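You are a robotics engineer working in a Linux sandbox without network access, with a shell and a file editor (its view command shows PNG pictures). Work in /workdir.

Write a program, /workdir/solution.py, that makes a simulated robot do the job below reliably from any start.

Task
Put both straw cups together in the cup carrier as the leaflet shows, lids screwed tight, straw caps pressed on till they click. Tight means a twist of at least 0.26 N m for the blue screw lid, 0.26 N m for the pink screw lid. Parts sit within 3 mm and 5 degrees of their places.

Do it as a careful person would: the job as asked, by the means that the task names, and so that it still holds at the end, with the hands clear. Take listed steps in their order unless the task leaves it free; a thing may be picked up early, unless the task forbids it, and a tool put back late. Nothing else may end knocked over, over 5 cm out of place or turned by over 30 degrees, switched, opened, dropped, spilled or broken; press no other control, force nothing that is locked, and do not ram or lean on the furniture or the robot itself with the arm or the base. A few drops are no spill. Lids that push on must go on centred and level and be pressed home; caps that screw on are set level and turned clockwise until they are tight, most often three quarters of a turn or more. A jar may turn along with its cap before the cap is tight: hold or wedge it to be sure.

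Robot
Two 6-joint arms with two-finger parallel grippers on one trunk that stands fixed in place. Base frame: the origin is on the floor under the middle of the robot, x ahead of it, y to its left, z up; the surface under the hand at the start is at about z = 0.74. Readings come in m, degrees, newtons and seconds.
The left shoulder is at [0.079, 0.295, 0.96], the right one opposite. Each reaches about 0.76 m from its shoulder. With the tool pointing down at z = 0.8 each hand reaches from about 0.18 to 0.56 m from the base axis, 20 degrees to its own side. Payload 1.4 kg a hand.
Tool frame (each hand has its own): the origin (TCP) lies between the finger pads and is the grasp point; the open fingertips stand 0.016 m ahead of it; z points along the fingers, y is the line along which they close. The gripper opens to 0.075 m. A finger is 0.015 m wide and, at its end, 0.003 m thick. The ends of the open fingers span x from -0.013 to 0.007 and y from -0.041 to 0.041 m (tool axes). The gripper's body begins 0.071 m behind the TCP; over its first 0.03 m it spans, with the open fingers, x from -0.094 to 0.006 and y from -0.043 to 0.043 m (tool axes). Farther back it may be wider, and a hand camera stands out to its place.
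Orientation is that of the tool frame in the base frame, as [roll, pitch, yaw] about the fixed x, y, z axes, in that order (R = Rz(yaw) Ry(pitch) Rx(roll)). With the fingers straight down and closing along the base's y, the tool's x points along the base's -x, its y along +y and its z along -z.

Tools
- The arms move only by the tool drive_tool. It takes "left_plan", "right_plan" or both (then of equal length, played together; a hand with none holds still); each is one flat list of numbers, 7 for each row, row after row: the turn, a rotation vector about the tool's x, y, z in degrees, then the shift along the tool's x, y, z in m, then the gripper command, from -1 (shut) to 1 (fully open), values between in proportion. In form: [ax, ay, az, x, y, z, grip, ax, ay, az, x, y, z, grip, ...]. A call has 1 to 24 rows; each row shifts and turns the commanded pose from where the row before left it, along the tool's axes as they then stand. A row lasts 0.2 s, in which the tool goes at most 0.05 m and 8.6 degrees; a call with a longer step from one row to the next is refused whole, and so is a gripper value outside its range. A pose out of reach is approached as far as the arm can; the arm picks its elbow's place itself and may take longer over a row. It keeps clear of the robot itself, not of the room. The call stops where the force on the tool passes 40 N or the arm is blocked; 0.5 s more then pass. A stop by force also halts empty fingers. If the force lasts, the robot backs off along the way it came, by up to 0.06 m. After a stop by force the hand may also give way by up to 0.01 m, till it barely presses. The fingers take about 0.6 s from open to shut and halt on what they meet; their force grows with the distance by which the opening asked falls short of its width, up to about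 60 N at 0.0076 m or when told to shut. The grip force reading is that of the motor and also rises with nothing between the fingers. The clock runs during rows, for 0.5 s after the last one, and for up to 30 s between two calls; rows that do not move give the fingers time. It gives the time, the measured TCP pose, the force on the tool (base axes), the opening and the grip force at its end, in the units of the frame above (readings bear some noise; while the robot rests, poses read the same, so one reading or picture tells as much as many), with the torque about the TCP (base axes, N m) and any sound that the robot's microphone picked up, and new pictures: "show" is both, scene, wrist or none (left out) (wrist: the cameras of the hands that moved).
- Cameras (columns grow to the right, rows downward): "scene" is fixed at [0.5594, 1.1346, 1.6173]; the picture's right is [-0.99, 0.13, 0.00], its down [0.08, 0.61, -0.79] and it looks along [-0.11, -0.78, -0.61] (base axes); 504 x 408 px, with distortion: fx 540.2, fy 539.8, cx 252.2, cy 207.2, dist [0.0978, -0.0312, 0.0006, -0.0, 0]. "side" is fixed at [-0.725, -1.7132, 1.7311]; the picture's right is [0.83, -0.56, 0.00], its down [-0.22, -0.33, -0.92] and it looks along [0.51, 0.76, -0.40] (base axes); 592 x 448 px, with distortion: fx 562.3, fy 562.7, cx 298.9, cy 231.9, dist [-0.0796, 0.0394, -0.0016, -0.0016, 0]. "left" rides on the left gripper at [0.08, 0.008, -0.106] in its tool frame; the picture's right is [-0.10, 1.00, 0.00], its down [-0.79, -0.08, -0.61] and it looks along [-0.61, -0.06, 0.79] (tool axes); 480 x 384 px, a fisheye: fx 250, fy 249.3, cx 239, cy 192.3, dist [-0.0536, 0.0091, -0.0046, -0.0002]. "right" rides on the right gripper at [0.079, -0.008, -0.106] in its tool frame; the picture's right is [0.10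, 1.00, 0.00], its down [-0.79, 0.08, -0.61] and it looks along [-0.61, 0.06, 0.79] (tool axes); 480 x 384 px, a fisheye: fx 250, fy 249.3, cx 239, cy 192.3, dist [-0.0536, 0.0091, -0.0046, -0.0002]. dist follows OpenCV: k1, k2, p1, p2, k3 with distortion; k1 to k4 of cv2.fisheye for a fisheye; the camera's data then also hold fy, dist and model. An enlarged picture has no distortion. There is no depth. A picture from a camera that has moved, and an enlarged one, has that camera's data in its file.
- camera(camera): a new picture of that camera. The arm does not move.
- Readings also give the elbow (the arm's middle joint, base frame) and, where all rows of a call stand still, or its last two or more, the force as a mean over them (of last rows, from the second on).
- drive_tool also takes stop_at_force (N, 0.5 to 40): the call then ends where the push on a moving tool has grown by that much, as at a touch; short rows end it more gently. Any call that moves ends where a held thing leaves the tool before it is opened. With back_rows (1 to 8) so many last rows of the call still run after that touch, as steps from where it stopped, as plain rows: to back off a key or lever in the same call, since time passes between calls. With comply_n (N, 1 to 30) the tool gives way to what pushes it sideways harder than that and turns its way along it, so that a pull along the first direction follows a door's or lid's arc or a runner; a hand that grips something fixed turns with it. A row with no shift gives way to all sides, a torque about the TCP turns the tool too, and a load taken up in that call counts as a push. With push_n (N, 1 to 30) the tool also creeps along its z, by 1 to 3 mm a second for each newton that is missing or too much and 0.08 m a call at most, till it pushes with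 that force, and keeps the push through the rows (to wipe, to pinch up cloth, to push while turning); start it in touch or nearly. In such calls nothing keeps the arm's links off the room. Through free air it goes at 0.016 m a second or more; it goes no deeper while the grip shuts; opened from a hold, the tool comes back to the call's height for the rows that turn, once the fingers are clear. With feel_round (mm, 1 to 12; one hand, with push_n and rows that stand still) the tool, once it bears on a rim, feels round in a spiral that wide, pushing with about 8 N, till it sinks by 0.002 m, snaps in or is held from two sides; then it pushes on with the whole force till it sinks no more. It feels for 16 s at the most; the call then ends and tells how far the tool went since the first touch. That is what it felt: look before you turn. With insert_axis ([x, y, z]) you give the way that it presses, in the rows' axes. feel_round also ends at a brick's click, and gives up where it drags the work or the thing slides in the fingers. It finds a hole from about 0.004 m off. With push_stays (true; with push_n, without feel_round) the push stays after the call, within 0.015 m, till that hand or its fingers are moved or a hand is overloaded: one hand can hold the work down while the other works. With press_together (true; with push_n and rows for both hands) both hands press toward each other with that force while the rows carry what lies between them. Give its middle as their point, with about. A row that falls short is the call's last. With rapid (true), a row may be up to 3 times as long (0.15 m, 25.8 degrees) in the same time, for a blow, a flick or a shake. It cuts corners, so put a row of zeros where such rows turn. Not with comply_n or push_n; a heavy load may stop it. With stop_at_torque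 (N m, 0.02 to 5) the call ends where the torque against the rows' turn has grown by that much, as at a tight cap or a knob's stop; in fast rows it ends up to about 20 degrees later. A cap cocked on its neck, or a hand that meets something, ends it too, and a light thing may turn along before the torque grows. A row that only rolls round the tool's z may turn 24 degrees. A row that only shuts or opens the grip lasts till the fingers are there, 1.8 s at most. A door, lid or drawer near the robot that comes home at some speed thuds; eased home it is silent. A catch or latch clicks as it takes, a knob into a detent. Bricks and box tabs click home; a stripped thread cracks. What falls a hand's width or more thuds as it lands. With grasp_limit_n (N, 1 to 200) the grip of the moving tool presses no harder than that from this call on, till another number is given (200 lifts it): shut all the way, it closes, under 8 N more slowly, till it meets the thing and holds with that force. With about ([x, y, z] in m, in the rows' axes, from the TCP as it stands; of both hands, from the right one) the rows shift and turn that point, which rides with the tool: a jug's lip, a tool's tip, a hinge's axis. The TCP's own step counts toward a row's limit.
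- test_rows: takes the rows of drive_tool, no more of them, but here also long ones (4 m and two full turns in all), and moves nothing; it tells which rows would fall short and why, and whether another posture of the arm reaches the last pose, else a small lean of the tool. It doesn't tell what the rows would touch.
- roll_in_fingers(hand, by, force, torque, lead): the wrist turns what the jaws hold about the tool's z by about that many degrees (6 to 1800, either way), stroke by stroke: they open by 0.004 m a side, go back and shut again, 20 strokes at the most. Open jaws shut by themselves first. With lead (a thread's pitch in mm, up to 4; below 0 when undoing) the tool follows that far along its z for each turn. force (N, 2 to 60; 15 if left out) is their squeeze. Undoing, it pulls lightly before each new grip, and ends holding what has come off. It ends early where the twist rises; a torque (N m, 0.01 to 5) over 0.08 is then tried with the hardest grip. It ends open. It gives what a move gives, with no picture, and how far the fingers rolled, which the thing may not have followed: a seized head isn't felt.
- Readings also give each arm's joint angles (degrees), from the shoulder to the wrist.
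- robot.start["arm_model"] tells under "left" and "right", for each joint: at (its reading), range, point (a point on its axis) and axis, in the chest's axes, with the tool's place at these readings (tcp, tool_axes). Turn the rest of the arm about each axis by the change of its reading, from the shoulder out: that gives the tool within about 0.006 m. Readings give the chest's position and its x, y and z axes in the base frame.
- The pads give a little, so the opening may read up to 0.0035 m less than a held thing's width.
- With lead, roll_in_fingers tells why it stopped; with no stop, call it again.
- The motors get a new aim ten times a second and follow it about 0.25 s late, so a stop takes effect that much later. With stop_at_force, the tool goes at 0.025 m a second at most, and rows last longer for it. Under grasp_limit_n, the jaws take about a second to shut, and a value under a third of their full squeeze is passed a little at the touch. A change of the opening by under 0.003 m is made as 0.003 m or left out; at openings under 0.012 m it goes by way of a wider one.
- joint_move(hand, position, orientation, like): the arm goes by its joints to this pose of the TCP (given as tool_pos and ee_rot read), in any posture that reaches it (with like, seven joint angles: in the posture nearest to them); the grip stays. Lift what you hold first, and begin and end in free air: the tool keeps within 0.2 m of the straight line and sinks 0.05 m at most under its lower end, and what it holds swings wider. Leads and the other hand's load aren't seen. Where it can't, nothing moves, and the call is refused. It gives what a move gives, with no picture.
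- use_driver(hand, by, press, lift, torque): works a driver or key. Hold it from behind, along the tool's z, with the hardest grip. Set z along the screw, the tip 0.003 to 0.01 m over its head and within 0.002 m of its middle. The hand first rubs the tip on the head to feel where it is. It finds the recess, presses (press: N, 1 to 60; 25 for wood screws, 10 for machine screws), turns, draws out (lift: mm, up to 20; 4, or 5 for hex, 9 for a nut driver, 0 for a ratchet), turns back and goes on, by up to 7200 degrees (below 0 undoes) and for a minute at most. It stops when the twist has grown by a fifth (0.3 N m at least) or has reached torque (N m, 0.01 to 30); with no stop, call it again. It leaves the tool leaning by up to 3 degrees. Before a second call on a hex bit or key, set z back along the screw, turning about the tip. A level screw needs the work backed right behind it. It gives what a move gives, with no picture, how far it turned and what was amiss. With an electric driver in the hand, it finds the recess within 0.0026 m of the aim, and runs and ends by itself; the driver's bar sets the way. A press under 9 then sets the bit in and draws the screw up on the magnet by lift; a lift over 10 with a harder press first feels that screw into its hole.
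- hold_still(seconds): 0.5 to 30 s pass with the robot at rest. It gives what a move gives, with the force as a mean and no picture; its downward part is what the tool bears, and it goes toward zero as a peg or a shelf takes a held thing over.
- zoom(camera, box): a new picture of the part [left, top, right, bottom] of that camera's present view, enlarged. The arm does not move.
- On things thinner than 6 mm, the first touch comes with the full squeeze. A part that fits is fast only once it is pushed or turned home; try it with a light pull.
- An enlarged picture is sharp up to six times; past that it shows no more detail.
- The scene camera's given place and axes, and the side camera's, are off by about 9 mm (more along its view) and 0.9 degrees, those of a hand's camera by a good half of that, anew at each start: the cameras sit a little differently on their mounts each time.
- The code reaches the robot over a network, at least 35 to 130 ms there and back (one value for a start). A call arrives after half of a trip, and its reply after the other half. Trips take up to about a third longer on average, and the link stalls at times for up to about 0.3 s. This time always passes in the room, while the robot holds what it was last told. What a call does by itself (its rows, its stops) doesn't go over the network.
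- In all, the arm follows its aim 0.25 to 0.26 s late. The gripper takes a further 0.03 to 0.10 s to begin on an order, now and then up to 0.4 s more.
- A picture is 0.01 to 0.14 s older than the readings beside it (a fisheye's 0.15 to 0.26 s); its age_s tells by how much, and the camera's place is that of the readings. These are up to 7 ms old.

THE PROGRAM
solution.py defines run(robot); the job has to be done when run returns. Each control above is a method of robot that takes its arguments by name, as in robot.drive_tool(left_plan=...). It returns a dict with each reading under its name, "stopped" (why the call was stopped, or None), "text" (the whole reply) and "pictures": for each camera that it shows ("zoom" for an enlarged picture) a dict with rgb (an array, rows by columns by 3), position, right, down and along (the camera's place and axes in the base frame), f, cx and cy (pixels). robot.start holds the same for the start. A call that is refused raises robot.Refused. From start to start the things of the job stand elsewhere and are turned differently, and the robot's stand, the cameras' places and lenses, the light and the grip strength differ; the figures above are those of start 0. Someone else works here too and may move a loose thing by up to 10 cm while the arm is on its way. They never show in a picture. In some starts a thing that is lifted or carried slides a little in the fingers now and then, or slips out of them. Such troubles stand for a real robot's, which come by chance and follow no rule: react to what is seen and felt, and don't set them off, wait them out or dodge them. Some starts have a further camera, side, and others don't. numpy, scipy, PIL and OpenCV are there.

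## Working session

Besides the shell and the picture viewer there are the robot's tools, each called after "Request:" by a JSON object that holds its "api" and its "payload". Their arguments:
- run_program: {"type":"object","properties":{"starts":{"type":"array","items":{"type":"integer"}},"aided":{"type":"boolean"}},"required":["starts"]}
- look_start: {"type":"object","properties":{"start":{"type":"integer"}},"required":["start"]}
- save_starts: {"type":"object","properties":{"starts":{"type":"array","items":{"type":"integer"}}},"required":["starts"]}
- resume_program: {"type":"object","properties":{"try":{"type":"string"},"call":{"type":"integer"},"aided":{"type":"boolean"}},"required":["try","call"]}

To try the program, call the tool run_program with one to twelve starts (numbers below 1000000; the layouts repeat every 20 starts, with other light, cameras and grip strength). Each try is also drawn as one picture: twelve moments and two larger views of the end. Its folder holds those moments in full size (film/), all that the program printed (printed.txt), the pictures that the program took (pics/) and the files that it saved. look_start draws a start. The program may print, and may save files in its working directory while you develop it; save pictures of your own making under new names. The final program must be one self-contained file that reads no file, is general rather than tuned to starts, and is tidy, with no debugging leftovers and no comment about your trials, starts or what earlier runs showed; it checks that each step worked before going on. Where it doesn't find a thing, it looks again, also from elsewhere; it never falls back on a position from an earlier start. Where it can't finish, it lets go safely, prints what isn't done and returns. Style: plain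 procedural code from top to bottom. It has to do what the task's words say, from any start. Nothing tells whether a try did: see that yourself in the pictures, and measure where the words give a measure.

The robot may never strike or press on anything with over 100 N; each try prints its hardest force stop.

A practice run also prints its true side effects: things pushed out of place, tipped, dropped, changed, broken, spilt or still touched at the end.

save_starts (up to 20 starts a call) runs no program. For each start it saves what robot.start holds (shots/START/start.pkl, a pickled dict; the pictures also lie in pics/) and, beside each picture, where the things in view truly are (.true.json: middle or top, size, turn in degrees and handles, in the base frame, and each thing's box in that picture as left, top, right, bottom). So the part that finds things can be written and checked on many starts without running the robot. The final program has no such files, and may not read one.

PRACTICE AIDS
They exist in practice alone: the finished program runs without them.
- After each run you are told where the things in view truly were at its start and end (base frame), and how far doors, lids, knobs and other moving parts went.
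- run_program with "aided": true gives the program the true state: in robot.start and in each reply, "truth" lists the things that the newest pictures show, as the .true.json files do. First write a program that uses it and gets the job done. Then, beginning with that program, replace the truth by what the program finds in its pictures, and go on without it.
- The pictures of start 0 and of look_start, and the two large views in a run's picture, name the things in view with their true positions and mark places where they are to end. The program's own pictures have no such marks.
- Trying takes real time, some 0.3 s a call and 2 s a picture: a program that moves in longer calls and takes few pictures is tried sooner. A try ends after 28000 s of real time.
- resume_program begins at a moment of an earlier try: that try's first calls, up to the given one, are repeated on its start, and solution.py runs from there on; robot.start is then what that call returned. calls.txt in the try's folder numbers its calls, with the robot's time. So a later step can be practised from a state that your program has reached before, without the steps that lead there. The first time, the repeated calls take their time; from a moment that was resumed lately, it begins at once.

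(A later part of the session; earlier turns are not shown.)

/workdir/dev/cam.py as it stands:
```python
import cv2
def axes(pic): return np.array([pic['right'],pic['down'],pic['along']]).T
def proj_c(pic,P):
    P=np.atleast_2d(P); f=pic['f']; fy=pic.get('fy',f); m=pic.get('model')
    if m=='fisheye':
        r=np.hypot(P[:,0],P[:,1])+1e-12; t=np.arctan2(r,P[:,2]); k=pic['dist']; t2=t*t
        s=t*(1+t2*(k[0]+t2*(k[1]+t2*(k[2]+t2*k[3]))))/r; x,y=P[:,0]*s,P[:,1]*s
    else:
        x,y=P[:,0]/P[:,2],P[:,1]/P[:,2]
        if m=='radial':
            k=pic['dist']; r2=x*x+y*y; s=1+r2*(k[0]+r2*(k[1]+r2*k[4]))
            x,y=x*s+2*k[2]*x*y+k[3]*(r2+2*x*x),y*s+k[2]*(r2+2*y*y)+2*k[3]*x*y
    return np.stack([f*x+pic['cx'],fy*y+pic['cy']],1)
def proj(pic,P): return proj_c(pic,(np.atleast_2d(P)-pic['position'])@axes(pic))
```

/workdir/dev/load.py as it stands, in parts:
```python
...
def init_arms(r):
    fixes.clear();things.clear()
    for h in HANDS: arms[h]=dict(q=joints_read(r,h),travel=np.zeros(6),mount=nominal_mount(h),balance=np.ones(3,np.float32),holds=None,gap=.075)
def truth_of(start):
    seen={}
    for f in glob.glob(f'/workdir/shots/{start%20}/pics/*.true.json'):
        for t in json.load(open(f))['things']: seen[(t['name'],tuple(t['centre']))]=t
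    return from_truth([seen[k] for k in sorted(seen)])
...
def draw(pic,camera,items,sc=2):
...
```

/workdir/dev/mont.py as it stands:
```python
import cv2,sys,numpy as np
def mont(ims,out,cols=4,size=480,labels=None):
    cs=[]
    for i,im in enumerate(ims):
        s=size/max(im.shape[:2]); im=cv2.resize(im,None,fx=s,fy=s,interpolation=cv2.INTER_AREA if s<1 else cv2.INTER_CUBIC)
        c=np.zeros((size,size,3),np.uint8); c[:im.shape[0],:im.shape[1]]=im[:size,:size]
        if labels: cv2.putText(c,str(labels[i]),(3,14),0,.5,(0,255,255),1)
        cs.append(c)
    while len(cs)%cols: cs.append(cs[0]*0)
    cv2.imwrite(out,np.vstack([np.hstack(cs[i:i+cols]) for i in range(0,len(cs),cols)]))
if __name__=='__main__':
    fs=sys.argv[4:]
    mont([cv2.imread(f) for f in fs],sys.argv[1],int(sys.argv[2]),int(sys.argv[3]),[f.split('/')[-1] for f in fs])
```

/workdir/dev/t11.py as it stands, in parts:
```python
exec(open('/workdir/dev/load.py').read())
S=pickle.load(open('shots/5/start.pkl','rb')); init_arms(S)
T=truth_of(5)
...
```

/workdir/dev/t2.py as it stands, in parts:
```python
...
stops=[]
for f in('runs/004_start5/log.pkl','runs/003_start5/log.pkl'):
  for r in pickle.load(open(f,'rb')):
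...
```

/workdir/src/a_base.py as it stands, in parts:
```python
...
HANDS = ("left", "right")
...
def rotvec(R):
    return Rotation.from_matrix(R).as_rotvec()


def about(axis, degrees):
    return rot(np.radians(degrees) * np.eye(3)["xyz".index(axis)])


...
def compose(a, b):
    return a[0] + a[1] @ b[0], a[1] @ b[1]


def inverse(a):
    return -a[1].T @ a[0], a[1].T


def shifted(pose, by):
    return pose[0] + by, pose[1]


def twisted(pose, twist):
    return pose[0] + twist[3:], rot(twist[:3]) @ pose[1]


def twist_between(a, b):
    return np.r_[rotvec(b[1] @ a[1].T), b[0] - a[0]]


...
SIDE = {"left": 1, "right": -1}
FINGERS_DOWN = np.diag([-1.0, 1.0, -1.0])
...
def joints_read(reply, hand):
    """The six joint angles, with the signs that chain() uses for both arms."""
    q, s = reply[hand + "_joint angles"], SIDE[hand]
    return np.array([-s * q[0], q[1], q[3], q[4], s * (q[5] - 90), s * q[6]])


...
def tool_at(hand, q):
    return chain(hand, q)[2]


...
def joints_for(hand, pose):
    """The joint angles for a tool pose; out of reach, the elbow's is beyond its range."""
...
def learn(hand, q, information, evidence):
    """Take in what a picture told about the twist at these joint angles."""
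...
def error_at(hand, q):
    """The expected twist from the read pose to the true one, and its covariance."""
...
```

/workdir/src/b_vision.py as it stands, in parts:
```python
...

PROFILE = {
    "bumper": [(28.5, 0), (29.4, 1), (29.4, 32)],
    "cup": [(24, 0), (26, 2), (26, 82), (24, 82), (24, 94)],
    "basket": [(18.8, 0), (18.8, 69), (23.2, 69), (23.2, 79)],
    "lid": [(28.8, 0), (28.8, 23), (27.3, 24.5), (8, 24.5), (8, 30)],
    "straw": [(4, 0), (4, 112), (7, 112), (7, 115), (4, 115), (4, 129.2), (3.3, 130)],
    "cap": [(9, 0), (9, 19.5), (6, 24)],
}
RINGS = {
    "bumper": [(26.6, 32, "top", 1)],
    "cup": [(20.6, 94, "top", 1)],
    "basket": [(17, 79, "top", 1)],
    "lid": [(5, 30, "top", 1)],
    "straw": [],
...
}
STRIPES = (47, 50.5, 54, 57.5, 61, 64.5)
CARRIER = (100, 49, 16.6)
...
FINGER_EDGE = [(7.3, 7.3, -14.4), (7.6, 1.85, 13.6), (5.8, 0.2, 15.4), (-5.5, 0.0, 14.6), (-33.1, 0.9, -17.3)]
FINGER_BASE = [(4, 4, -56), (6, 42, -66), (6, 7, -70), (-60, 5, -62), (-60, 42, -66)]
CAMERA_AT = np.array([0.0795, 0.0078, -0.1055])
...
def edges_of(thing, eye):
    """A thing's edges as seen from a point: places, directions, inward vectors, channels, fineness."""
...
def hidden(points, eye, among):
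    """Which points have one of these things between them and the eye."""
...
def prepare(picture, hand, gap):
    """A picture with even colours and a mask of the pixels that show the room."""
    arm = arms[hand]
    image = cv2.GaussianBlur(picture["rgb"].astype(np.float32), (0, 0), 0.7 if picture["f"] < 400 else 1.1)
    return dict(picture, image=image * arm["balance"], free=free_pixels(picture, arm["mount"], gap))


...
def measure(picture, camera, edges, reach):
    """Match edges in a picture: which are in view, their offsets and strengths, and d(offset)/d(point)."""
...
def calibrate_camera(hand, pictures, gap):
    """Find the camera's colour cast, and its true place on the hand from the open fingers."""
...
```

View /workdir/v/z.png

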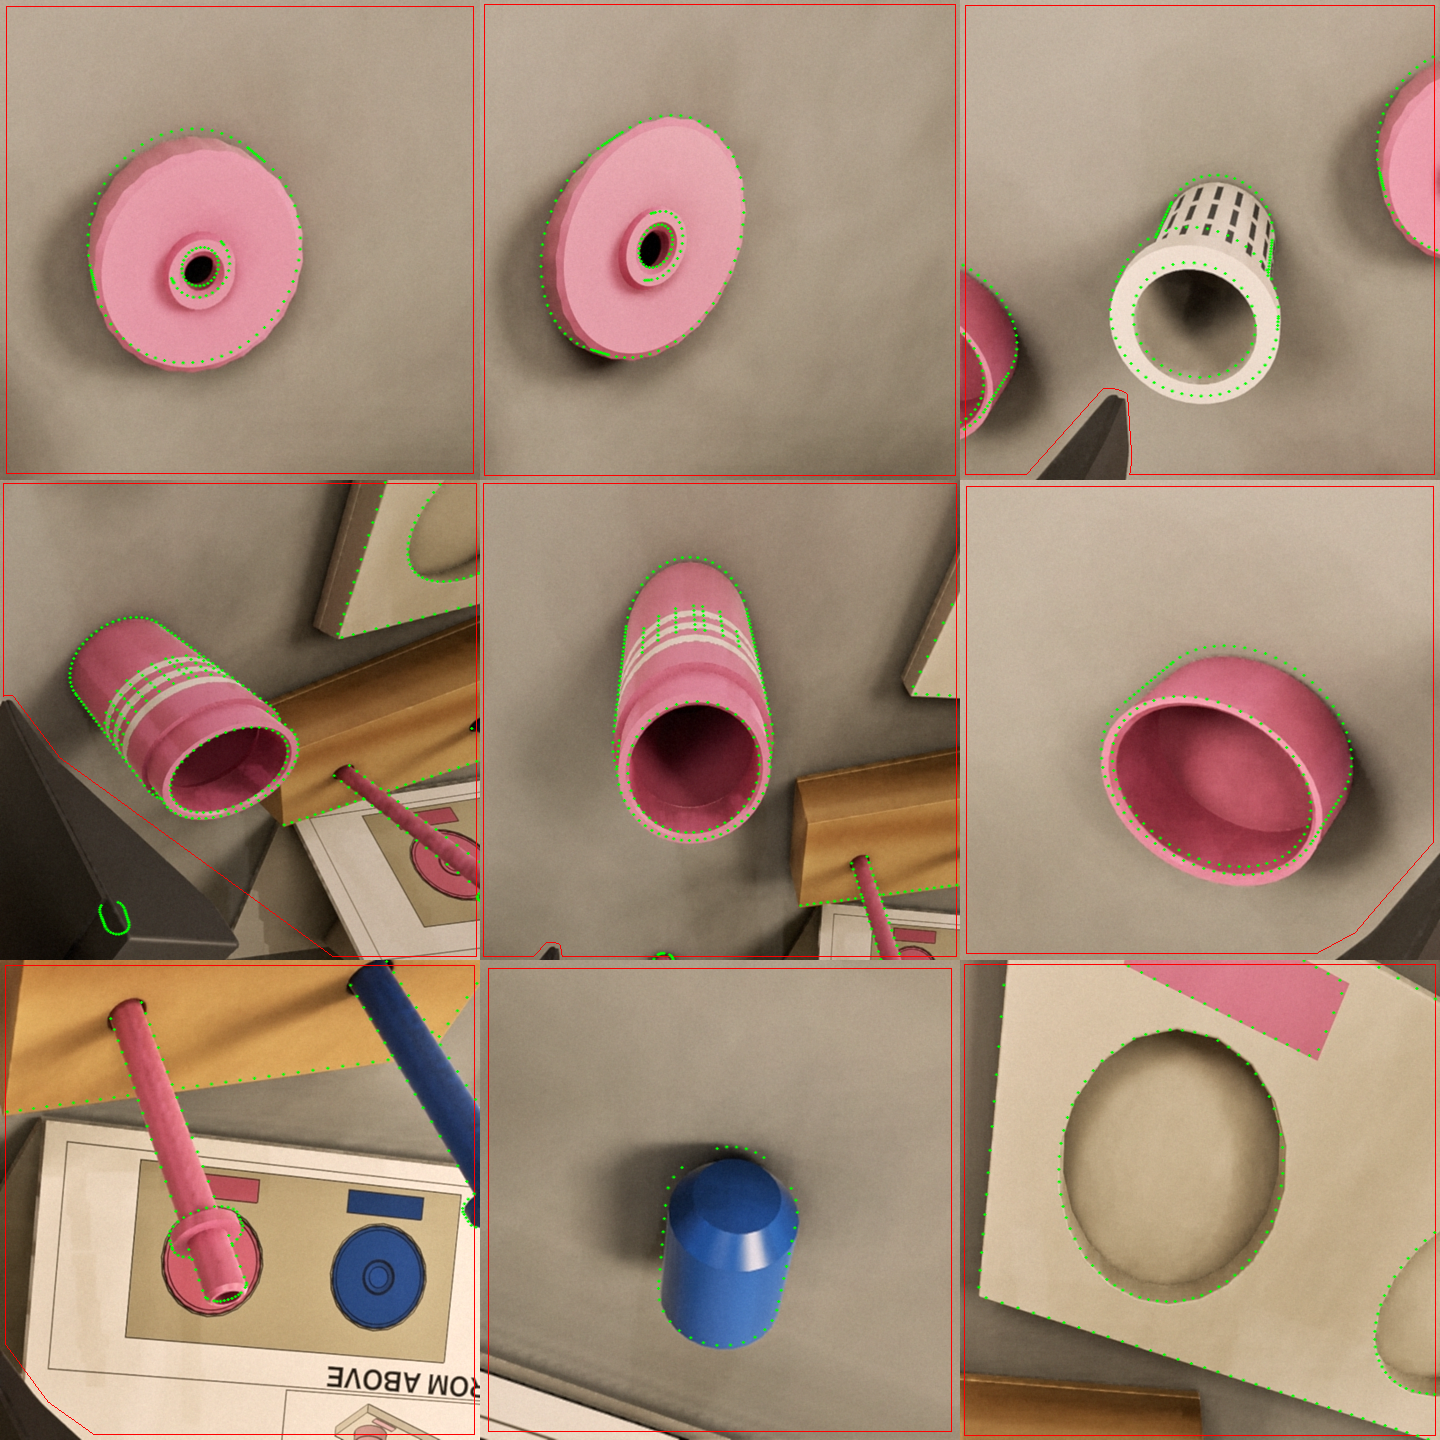

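```bash
cd /workdir && cat > dev/t12.py <<'EOF'
exec(open('/workdir/dev/load.py').read())
log=pickle.load(open('runs/004_start5/log.pkl','rb'))
for r in log[:24]:
    for k,p in r['pictures'].items():
        print(k,r.get('name'),r.get('time_s'),np.array(p['position'])*1000,np.array(p['along']),p.get('age_s'),round(p['f']),round(p['cx'],1),round(p['cy'],1),r.get('box') and np.round(r['box']))
print(log[1]['text'])
print(log[0]['text'][:1500])
EOF
python3 dev/t12.py
```

```text
right None 1.6 [ 250.7 -338.3 1028.9] [ 0.618  0.059 -0.784] 0.18 250 239.0 192.3 None
zoom lid None [ 250.7 -338.4 1028.9] [ 0.619  0.059 -0.783] 0.182 913 41.5 670.6 [235.  46. 331. 141.]
zoom basket None [ 250.8 -338.6 1028.8] [ 0.618  0.059 -0.784] 0.165 806 375.9 526.2 [145.  59. 265. 179.]
zoom bumper None [ 250.8 -338.5 1028.8] [ 0.618  0.059 -0.784] 0.181 992 784.4 504.5 [ 84.  98. 166. 180.]
right None 3.6 [ 328.8 -366.8 1006.1] [ 0.617  0.059 -0.785] 0.17 250 239.0 192.3 None
zoom basket None [ 328.8 -366.8 1006.1] [ 0.617  0.059 -0.785] 0.162 632 243.6 674.9 [173.   0. 304. 118.]
zoom lid None [ 328.8 -366.8 1006.1] [ 0.617  0.058 -0.785] 0.179 602 -71.7 755.6 [273.   0. 377.  88.]
right None 5.3 [ 339.1 -439.9  968. ] [ 0.592 -0.145 -0.793] 0.177 250 239.0 192.3 None
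zoom bumper None [ 339.1 -439.9  968. ] [ 0.592 -0.145 -0.793] 0.183 717 330.5 573.6 [153.  36. 278. 160.]
zoom cup None [ 339.1 -439.9  968. ] [ 0.592 -0.145 -0.793] 0.166 476 -127.6 274.5 [304. 110. 449. 254.]
right None 7.1 [ 363.9 -375.3 1003.8] [ 0.696 -0.182 -0.694] 0.188 250 239.0 192.3 None
right None 8.8 [ 412.6 -348.8  959.7] [ 0.884  0.048 -0.465] 0.162 250 239.0 192.3 None
zoom cup None [ 412.5 -348.8  959.7] [ 0.884  0.048 -0.465] 0.162 414 186.8 533.8 [160.   0. 356. 134.]
zoom straw None [ 412.5 -348.8  959.7] [ 0.884  0.048 -0.465] 0.178 911 -284.3 335.3 [315. 127. 405. 218.]
right None 10.2 [ 441.2 -345.   965.1] [ 0.892  0.06  -0.448] 0.181 250 239.0 192.3 None
zoom cup None [ 441.2 -345.   965.1] [ 0.892  0.06  -0.448] 0.184 436 188.4 588.9 [162.   0. 351.  91.]
zoom straw None [ 441.2 -345.   965.1] [ 0.892  0.06  -0.448] 0.176 736 -242.0 436.3 [319.  95. 417. 194.]
zoom straw None [ 441.2 -345.   965.1] [ 0.892  0.06  -0.448] 0.159 215 18.4 461.2 [258.  10. 455. 207.]
right None 12.1 [ 390.8 -287.5  999.2] [ 0.841  0.279 -0.464] 0.171 250 239.0 192.3 None
right None 13.6 [ 392.3 -218.6  945. ] [ 0.796  0.283 -0.535] 0.18 250 239.0 192.3 None
zoom pocket None [ 392.3 -218.6  945. ] [ 0.796  0.283 -0.534] 0.162 585 188.9 678.2 [181.   0. 327. 100.]
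zoom carrier None [ 392.3 -218.6  945. ] [ 0.796  0.283 -0.534] 0.169 185 82.3 397.3 [160.   0. 458. 199.]
zoom straw None [ 392.3 -218.6  945. ] [ 0.796  0.283 -0.534] 0.175 544 294.1 327.2 [128.  70. 314. 256.]
zoom cap None [ 392.3 -218.6  945. ] [ 0.796  0.283 -0.534] 0.181 1791 -253.4 433.8 [282. 144. 328. 190.]
3.65 times; it has an f, cx and cy of its own
time_s: 1.6
left_tool_pos: [0.2688, 0.042, 0.9873]
left_ee_rot: [-179.3, -0.2, 179.7]
left_ft_force: [-0.4, -0.2, -0.3]
left_torque: [0.0, 0.01, 0.01]
left_finger_gap: 0.075
left_finger_force: 0.0
left_joint angles: [45.3, 19.5, 0.0, 80.0, 80.1, 89.4, 45.0]
left_elbow: [0.1359, 0.2231, 1.209]
right_tool_pos: [0.3315, -0.3304, 0.9247]
right_ee_rot: [179.9, 0.6, 179.8]
right_ft_force: [-1.4, 0.6, 0.6]
right_torque: [0.02, -0.01, -0.01]
right_finger_gap: 0.075
right_finger_force: 0.1
right_joint angles: [-5.6, 10.5, 0.0, 105.7, 63.2, 89.9, -5.3]
right_elbow: [0.128, -0.307, 1.22]
right joints allow a turn about the tool's z of: [130.0, -120.0]
chest position: [0.0, -0.0001, 0.96]
chest axes: [[1.0, 0.0, 0.0], [0.0, 1.0, 0.0], [0.0, 0.0, 1.0]]
```

```bash
cd /workdir && cat > dev/t13.py <<'EOF'
exec(open('/workdir/dev/load.py').read())
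S=pickle.load(open('shots/5/start.pkl','rb')); init_arms(S)
T=truth_of(5)
log=pickle.load(open('runs/004_start5/log.pkl','rb'))+pickle.load(open('runs/003_start5/log.pkl','rb'))
stops=[]
for r in log:
    if 'right_tool_pos' in r and 'right' in r['pictures']: stops.append(dict(r=r,pics=[r['pictures']['right']],names=['']))
    elif 'zoom' in r['pictures'] and r.get('name') not in('hand','fingers',None): stops[-1]['pics'].append(r['pictures']['zoom']); stops[-1]['names'].append(r['name'])
h='right'
calibrate_camera(h,[s['pics'][0] for s in stops[:4]],.075)
stops=[s for s in stops if len(s['pics'])>1]
PROFILE['lid']=[(28.8,0),(28.8,23),(27.3,24.5),(8.2,24.5),(8.2,30)]
PROFILE['basket']=[(18.8,0),(18.8,72),(23.2,72),(23.2,79)]
STRIPES=(47.5,51.5,54.5,58.5,61.5,65.5)
RINGS['lid']=[(5.3,30,'top',1)]
for s in stops:
    q=joints_read(s['r'],h); arms[h]['travel']+=abs(q-arms[h]['q']); arms[h]['q']=q
    e,P=error_at(h,q); read=tool_at(h,q); tool=twisted(read,e)
    s['pp']=pics=[prepare(p,h,s['r']['right_finger_gap']) for p in s['pics']]
    items=[dict(t,name=n,doubt=np.diag(np.r_[1e-4,1e-4,.01 if t['kind'] in('carrier','stand','cap') else 1e-4,5e-4,5e-4,1e-5]**2)) for n,t in T.items() if t['kind']!='leaflet']
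    new,info=fit(pics[:1],tool,P,arms[h]['mount'],items,22 if not fixes else 9)
    post=np.linalg.inv(info+np.linalg.inv(P))
    learn(h,q,info,np.linalg.solve(post,twist_between(read,new))-np.linalg.solve(P,e))
    s['tool']=new
for rep in range(5):
    var={}; rows=[]
    for k,s in enumerate(stops):
        items=[dict(t,name=n,doubt=np.diag(np.r_[[.015,.015,1e-4] if t['kind']=='straw' else [1e-4,1e-4,.03 if t['kind'] in('carrier','stand','cap') else 1e-4],5e-4,5e-4,1e-5]**2)) for n,t in T.items()]
        new,info=fit(s['pp'][1:],s['tool'],np.diag(np.r_[[.004]*3,[.0007]*3]**2),arms[h]['mount'],items,4)
        cam=compose(new,arms[h]['mount']); s['cam']=cam; s['items']=items
        if rep==0: print(np.degrees(twist_between(s['tool'],new)[:3]),twist_between(s['tool'],new)[3:]*1000)
        for it in items:
            if it['kind'] not in PROFILE: continue
            *E,fine=edges_of(it,cam[0]); use=~hidden(E[0],cam[0],items); E=[c[use] for c in E]
            for p in s['pp'][1:]:
                if p['f']<400: continue
                seen,off,st,sl=measure(p,cam,E,4.)
                loc=(E[0][seen]-it['pose'][0])@it['pose'][1]*1000; al=E[1][seen]@it['pose'][1]
                for l,a,o,w,d,pt in zip(loc,al,off,st,sl,E[0][seen]):
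                    if w==0: continue
                    dl=d@it['pose'][1]/1000; r=np.hypot(*l[:2])
                    j={(it['kind'],'r',round(r,2)):dl[:2]@l[:2]/r}
                    if abs(a[2])<.5: j[(it['kind'],'z',round(l[2],2))]=dl[2]
                    for m in range(3): j[('t',k,it['name'],m)]=d[m]/1000
                    rows.append((j,o,w))
    for j,_,_ in rows:
        for key in j: var.setdefault(key,len(var))
    J=np.zeros((len(rows),len(var)))
    for i,(j,_,_) in enumerate(rows):
        for key,v in j.items(): J[i,var[key]]=v
    o=np.array([r[1] for r in rows]); w=np.array([r[2] for r in rows])
    pr=np.array([1/.3**2 if k[0]=='t' else 1e4 if (k[1]=='z' and k[2] in(0,PROFILE[k[0]][-1][1])) else 1/1.**2 for k in var]); x=np.zeros(len(var))
    for wd in(3,2,1.2,1):
        W=w/(1+((o-J@x)/wd)**2)**2; x=np.linalg.solve(J.T@(J*W[:,None])+np.diag(pr),J.T@(W*o))
    g=lambda kind,t,v: round(v+(x[var[(kind,t,round(v,2))]] if (kind,t,round(v,2)) in var else 0),2)
    for kind in PROFILE:
        RINGS[kind]=[(g(kind,'r',r),g(kind,'z',z),f,sg) for r,z,f,sg in RINGS[kind]]
        if kind=='cup': STRIPES=tuple(g(kind,'z',z) for z in STRIPES)
        PROFILE[kind]=[(g(kind,'r',r),g(kind,'z',z)) for r,z in PROFILE[kind]]
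    edge_cache.clear()
    print(np.mean(abs(o-J@x)<1))
for k in PROFILE: print(k,np.array(PROFILE[k]).tolist(),[r[:2] for r in RINGS[k]])
print(STRIPES)
ims={}
for s in stops:
    for p,n in zip(s['pp'][1:],s['names'][1:]): ims.setdefault(n,[]).append(draw(p,s['cam'],s['items'],1))
mont([ims['lid'][0],ims['basket'][0],ims['cup'][1],ims['bumper'][0],ims['straw'][1],ims['cap'][1]],'v/z.png',3,480)
EOF
python3 dev/t13.py
```

```text
[-0.081  0.254 -0.112] [-0.845 -0.577 -1.86 ]
[-0.237  0.069 -0.258] [-0.497 -0.697 -0.669]
[-0.054  0.162 -0.059] [-0.128 -0.072  0.089]
[-0.179 -0.009  0.158] [-0.45  -0.002  0.061]
[-0.428  0.17  -0.032] [-0.182  0.704  0.322]
[ 0.038  0.103 -0.026] [-0.064 -0.496 -0.353]
[ 0.02  -0.206 -0.002] [-0.393  0.07  -0.282]
0.8011428571428572
0.8124645892351274
0.8234630569655951
0.8441926345609065
0.8470254957507082
bumper [[28.59, -0.0], [29.65, 2.29], [29.65, 32.0]] [(np.float64(26.35), np.float64(32.0))]
cup [[24.28, 0.0], [26.06, 0.38], [26.06, 82.26], [24.28, 82.26], [24.28, 94.0]] [(np.float64(20.44), np.float64(94.0))]
basket [[19.09, 0.0], [19.09, 69.58], [23.52, 69.58], [23.52, 79.0]] [(np.float64(17.08), np.float64(79.0))]
lid [[29.42, -0.0], [29.42, 20.67], [27.3, 24.5], [8.2, 24.5], [8.2, 30.0]] [(np.float64(5.61), np.float64(30.0))]
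straw [[3.88, 0.0], [3.88, 111.27], [6.61, 111.27], [6.61, 114.32], [3.88, 114.32], [3.88, 128.82], [3.45, 130.0]] []
cap [[8.98, 0.0], [8.98, 18.66], [4.8, 24.0]] [(4.5, np.float64(0.0))]
(np.float64(47.91), np.float64(52.34), np.float64(56.86), np.float64(61.37), np.float64(61.74), np.float64(62.06))
```

View /workdir/v/z.png

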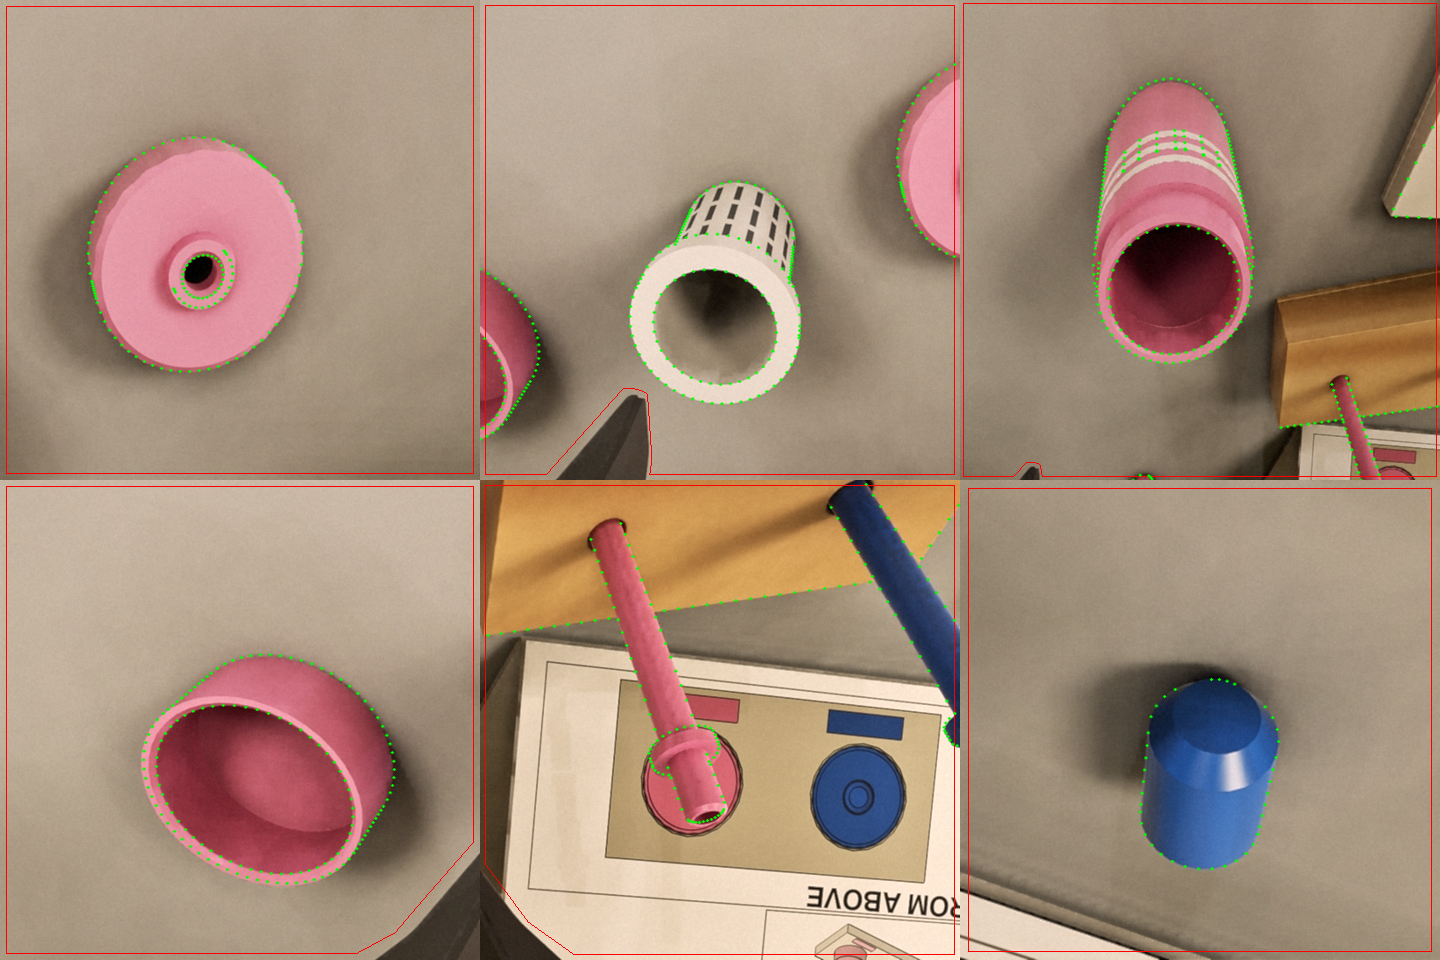

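```bash
cd /workdir && python3 - <<'EOF'
s=open('src/b_vision.py').read()
a=s.index('PROFILE = {'); b=s.index('RINGS = {')
s=s[:a]+'''PROFILE = {
    "bumper": [(28.6, 0), (29.55, 1.5), (29.55, 32)],
    "cup": [(24.3, 0), (26, 1.5), (26, 82), (24.2, 82), (24.2, 94)],
    "basket": [(19, 0), (19, 69.6), (23.5, 69.6), (23.5, 79)],
    "lid": [(29, 0), (29, 22), (27.3, 24.5), (8.2, 24.5), (8.2, 30)],
    "straw": [(3.9, 0), (3.9, 111.5), (6.7, 111.5), (6.7, 114.5), (3.9, 114.5), (3.9, 129), (3.4, 130)],
    "cap": [(9, 0), (9, 19), (5.3, 24)],
}
'''+s[b:]
s=s.replace('(26.6, 32, "top", 1)','(26.35, 32, "top", 1)').replace('(20.6, 94, "top", 1)','(20.45, 94, "top", 1)').replace('(5, 30, "top", 1)','(5.5, 30, "top", 1)')
s=s.replace('STRIPES = (47, 50.5, 54, 57.5, 61, 64.5)','STRIPES = (47.9, 52.4, 56.9, 61.4, 65.9, 70.4)')
s=s.replace('FINGER_BASE = [(4, 4, -56), (6, 42, -66), (6, 7, -70), (-60, 5, -62), (-60, 42, -66)]','FINGER_BASE = [(4, 4, -56), (7, 25, -45), (7, 31, -66), (6, 7, -70), (-60, 5, -62), (-60, 31, -66)]')
open('src/b_vision.py','w').write(s)
EOF
cat > dev/t14.py <<'EOF'
exec(open('/workdir/dev/load.py').read())
exec(open('/workdir/dev/cam.py').read())
ims=[]
for st,c in ((0,'scene'),(0,'side'),(1,'scene'),(2,'scene')):
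    s=pickle.load(open(f'shots/{st}/start.pkl','rb')); p=s['pictures'][c]
    im=cv2.resize(p['rgb'][:,:,::-1],None,fx=1.5,fy=1.5,interpolation=cv2.INTER_CUBIC)
    def line(a,b,col):
        u=proj(p,np.linspace(a,b,20))*1.5; cv2.polylines(im,[u.astype(np.int32)],False,col,1)
    for z,col in ((.74,(0,255,0)),(.89,(0,0,255))):
        for x in (0,.1,.2) if z>.8 else (.2,.8): line([x,-.4,z],[x,.4,z],col)
    line([.2,.65,.74],[.8,.65,.74],(0,255,0));line([.2,-.65,.74],[.8,-.65,.74],(0,255,0))
    ims.append(im)
mont(ims,'v/z.png',2,760)
EOF
python3 dev/t14.py; cat dev/mont.py
```

```text
import cv2,sys,numpy as np
def mont(ims,out,cols=4,size=480,labels=None):
    cs=[]
    for i,im in enumerate(ims):
        s=size/max(im.shape[:2]); im=cv2.resize(im,None,fx=s,fy=s,interpolation=cv2.INTER_AREA if s<1 else cv2.INTER_CUBIC)
        c=np.zeros((size,size,3),np.uint8); c[:im.shape[0],:im.shape[1]]=im[:size,:size]
        if labels: cv2.putText(c,str(labels[i]),(3,14),0,.5,(0,255,255),1)
        cs.append(c)
    while len(cs)%cols: cs.append(cs[0]*0)
    cv2.imwrite(out,np.vstack([np.hstack(cs[i:i+cols]) for i in range(0,len(cs),cols)]))
if __name__=='__main__':
    fs=sys.argv[4:]
    mont([cv2.imread(f) for f in fs],sys.argv[1],int(sys.argv[2]),int(sys.argv[3]),[f.split('/')[-1] for f in fs])
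```

View /workdir/v/z.png

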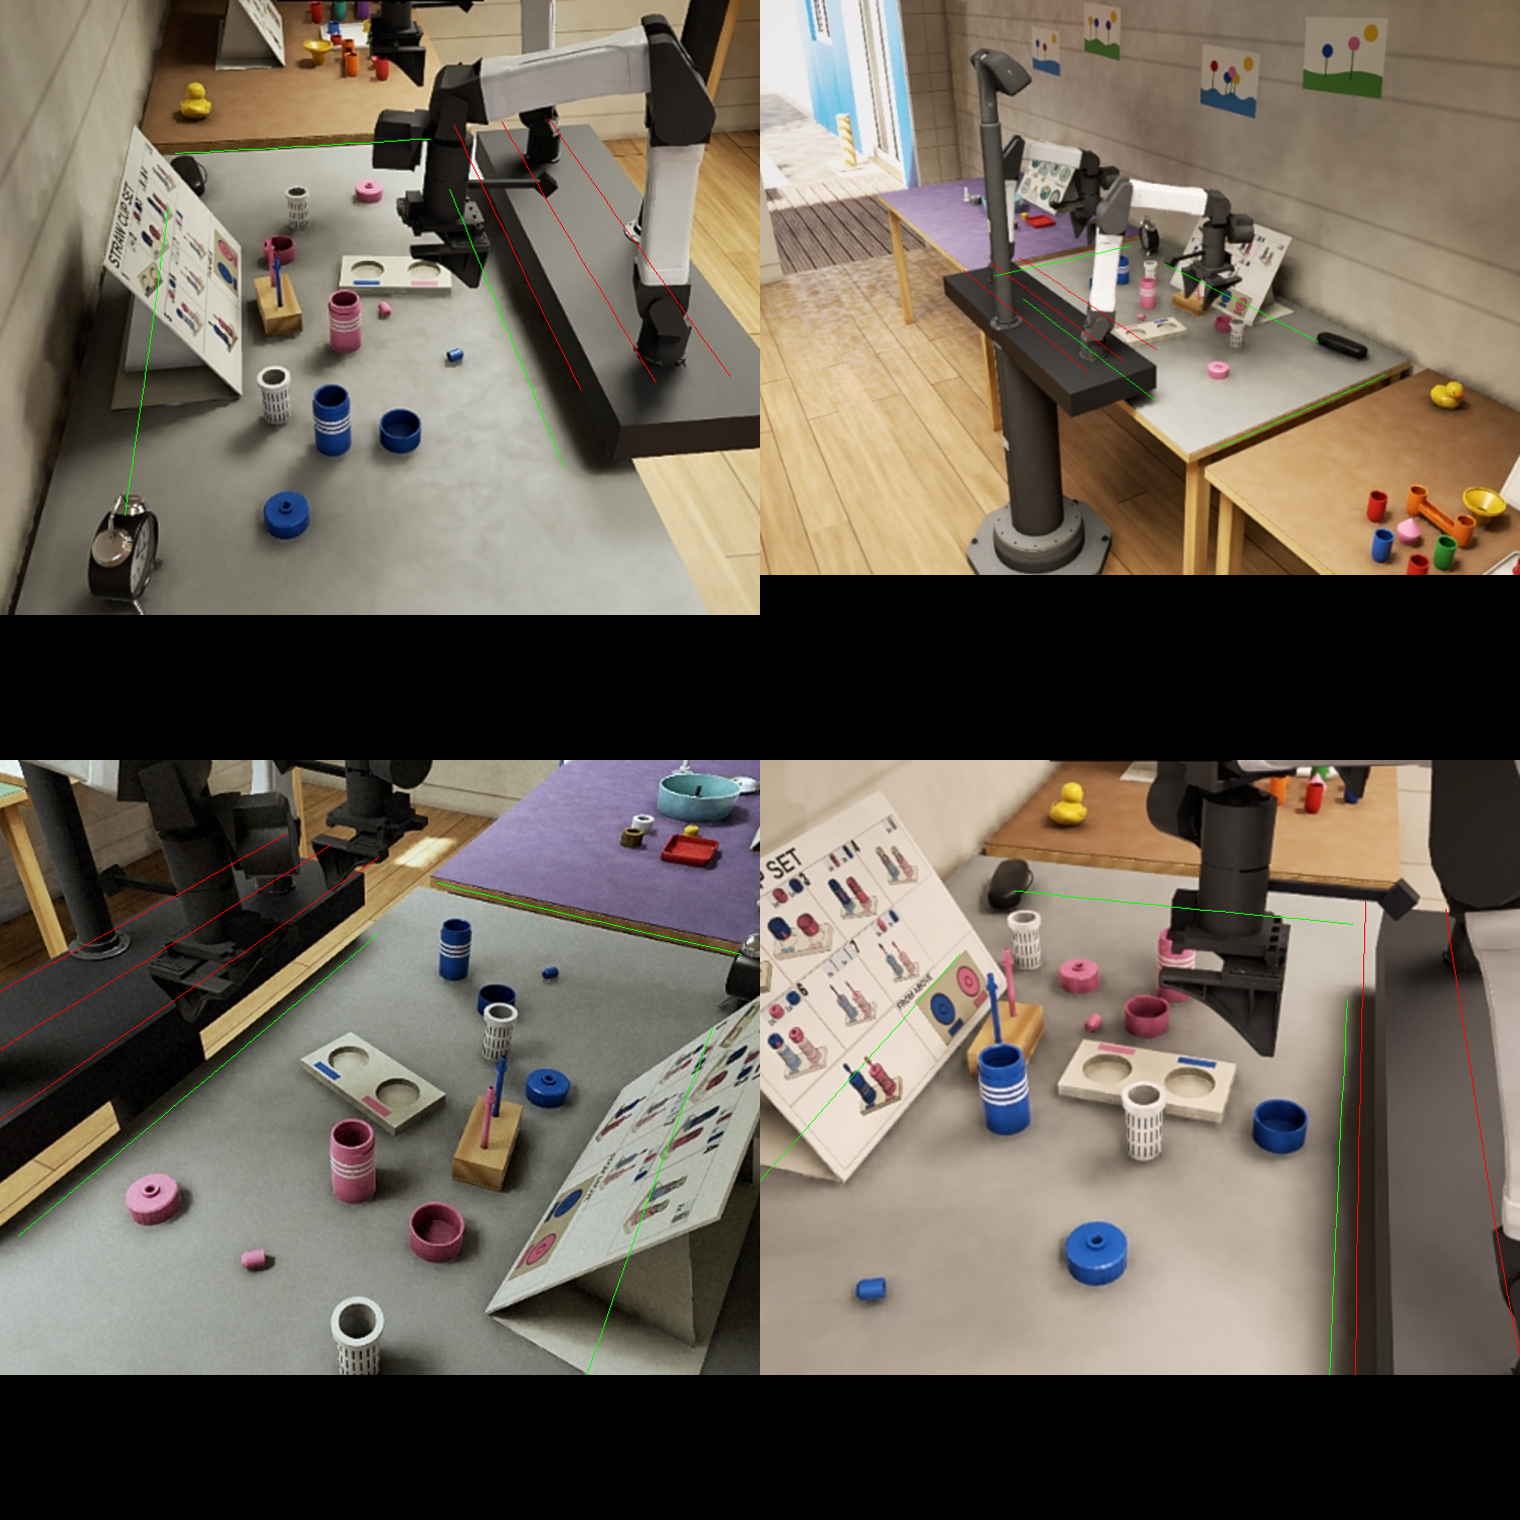

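```bash
cd /workdir && cat > dev/e3.py <<'EOF'
import pickle,time
np.set_printoptions(precision=2,suppress=True,linewidth=170)
def pose_read(r,h): return np.array(r[h+'_tool_pos']),Rotation.from_euler('xyz',r[h+'_ee_rot'],degrees=True).as_matrix()
def tool(yaw,tilt): return about('z',yaw)@about('y',-tilt)@FINGERS_DOWN
def run(robot):
    r=robot.start; aim={h:pose_read(r,h) for h in HANDS}; log=[]; t0=time.time()
    def go(goals,still=1,g=1,tag='',**kw):
        n=max(int(max(1,np.ceil(np.linalg.norm(twist_between(aim[h],p)[3:])/.04),np.ceil(np.degrees(np.linalg.norm(twist_between(aim[h],p)[:3]))/8))) for h,p in goals.items())
        plans={}
        for h,p in goals.items():
            tw=twist_between(aim[h],p)/n; rows=[]
            for i in range(n):
                nx=twisted(aim[h],tw); rel=compose(inverse(aim[h]),nx); aim[h]=nx
                rows+=[*np.degrees(rotvec(rel[1])),*rel[0],g]
            plans[h+'_plan']=[float(x) for x in rows+([0]*6+[g])*still]
        r=robot.drive_tool(**plans,**kw); r.pop('pictures',None); r.pop('truth',None)
        log.append(dict(r=r,aim=dict(aim),tag=tag)); return r
    rng=np.random.default_rng(1)
    for k,(p,yaw,tilt) in enumerate((([.42,.2,.95],-15,0),([.58,.25,.95],-5,30))):
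        base={h:(np.array(p)*[1,SIDE[h],1],tool(yaw*SIDE[h],tilt)) for h in HANDS}
        go(base,2,tag='big')
        q={h:joints_for(h,base[h]) for h in HANDS}; q0=dict(q)
        for i in range(16):
            for h in HANDS: q[h]=q0[h]+(q[h]-q0[h])*.7+rng.normal(size=6)*np.array([.7,.9,.9,1,1,1])*(1.5 if i%4==0 else .7)
            go({h:tool_at(h,q[h]) for h in HANDS},1,tag='small')
            if i%8==0: go(dict(aim),3,tag='rest')
    print('real',time.time()-t0,'sim',log[-1]['r']['time_s'])
    if len(robot.start['pictures'])==4 and abs(r['right_tool_pos'][0]-.2918)<1e-3:
        h='right'
        def show(r,tag):
            m=pose_read(r,h); print(tag,'t',r['time_s'],'read',m[0]*1000,'read-aim',(m[0]-aim[h][0])*1000,np.degrees(twist_between(aim[h],m)[:3]),'F',r[h+'_ft_force'],r['stopped']); 
        top=(np.array([.33,-.25,.80]),tool(0,0))
        show(go({h:shifted(top,[0,0,.12])}),'high')
        show(go({h:top}),'top')
        show(go({h:shifted(top,[0,0,.03])}),'up')
        r=go({h:shifted(top,[0,0,-.07])},0,stop_at_force=6); show(r,'touch'); print(r['text'][:400])
        aim[h]=pose_read(r,h)
        show(go({h:aim[h]},2),'still')
        show(go({h:shifted(aim[h],[0,0,.07])}),'up')
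        show(go({h:shifted(aim[h],[0,0,-.03])}),'down')
        show(go({h:shifted(aim[h],[0,0,-.035])}),'down')
        r=go({h:aim[h]},8,push_n=15); show(r,'push'); print(r['text'][:400])
        aim[h]=pose_read(r,h)
        show(go({h:aim[h]},2),'still')
        show(go({h:shifted(aim[h],[0,0,.07])}),'up')
        show(go({h:shifted(aim[h],[0,0,-.03])}),'down')
        for i in range(5): show(go({h:shifted(aim[h],[0,0,-.025 if i==0 else -.008])},2),'press')
        show(go({h:shifted(aim[h],[0,0,.1])}),'up')
    pickle.dump(log,open('log.pkl','wb'))
EOF
cat src/a_base.py dev/e3.py > solution.py
```

```text
(no output)
```

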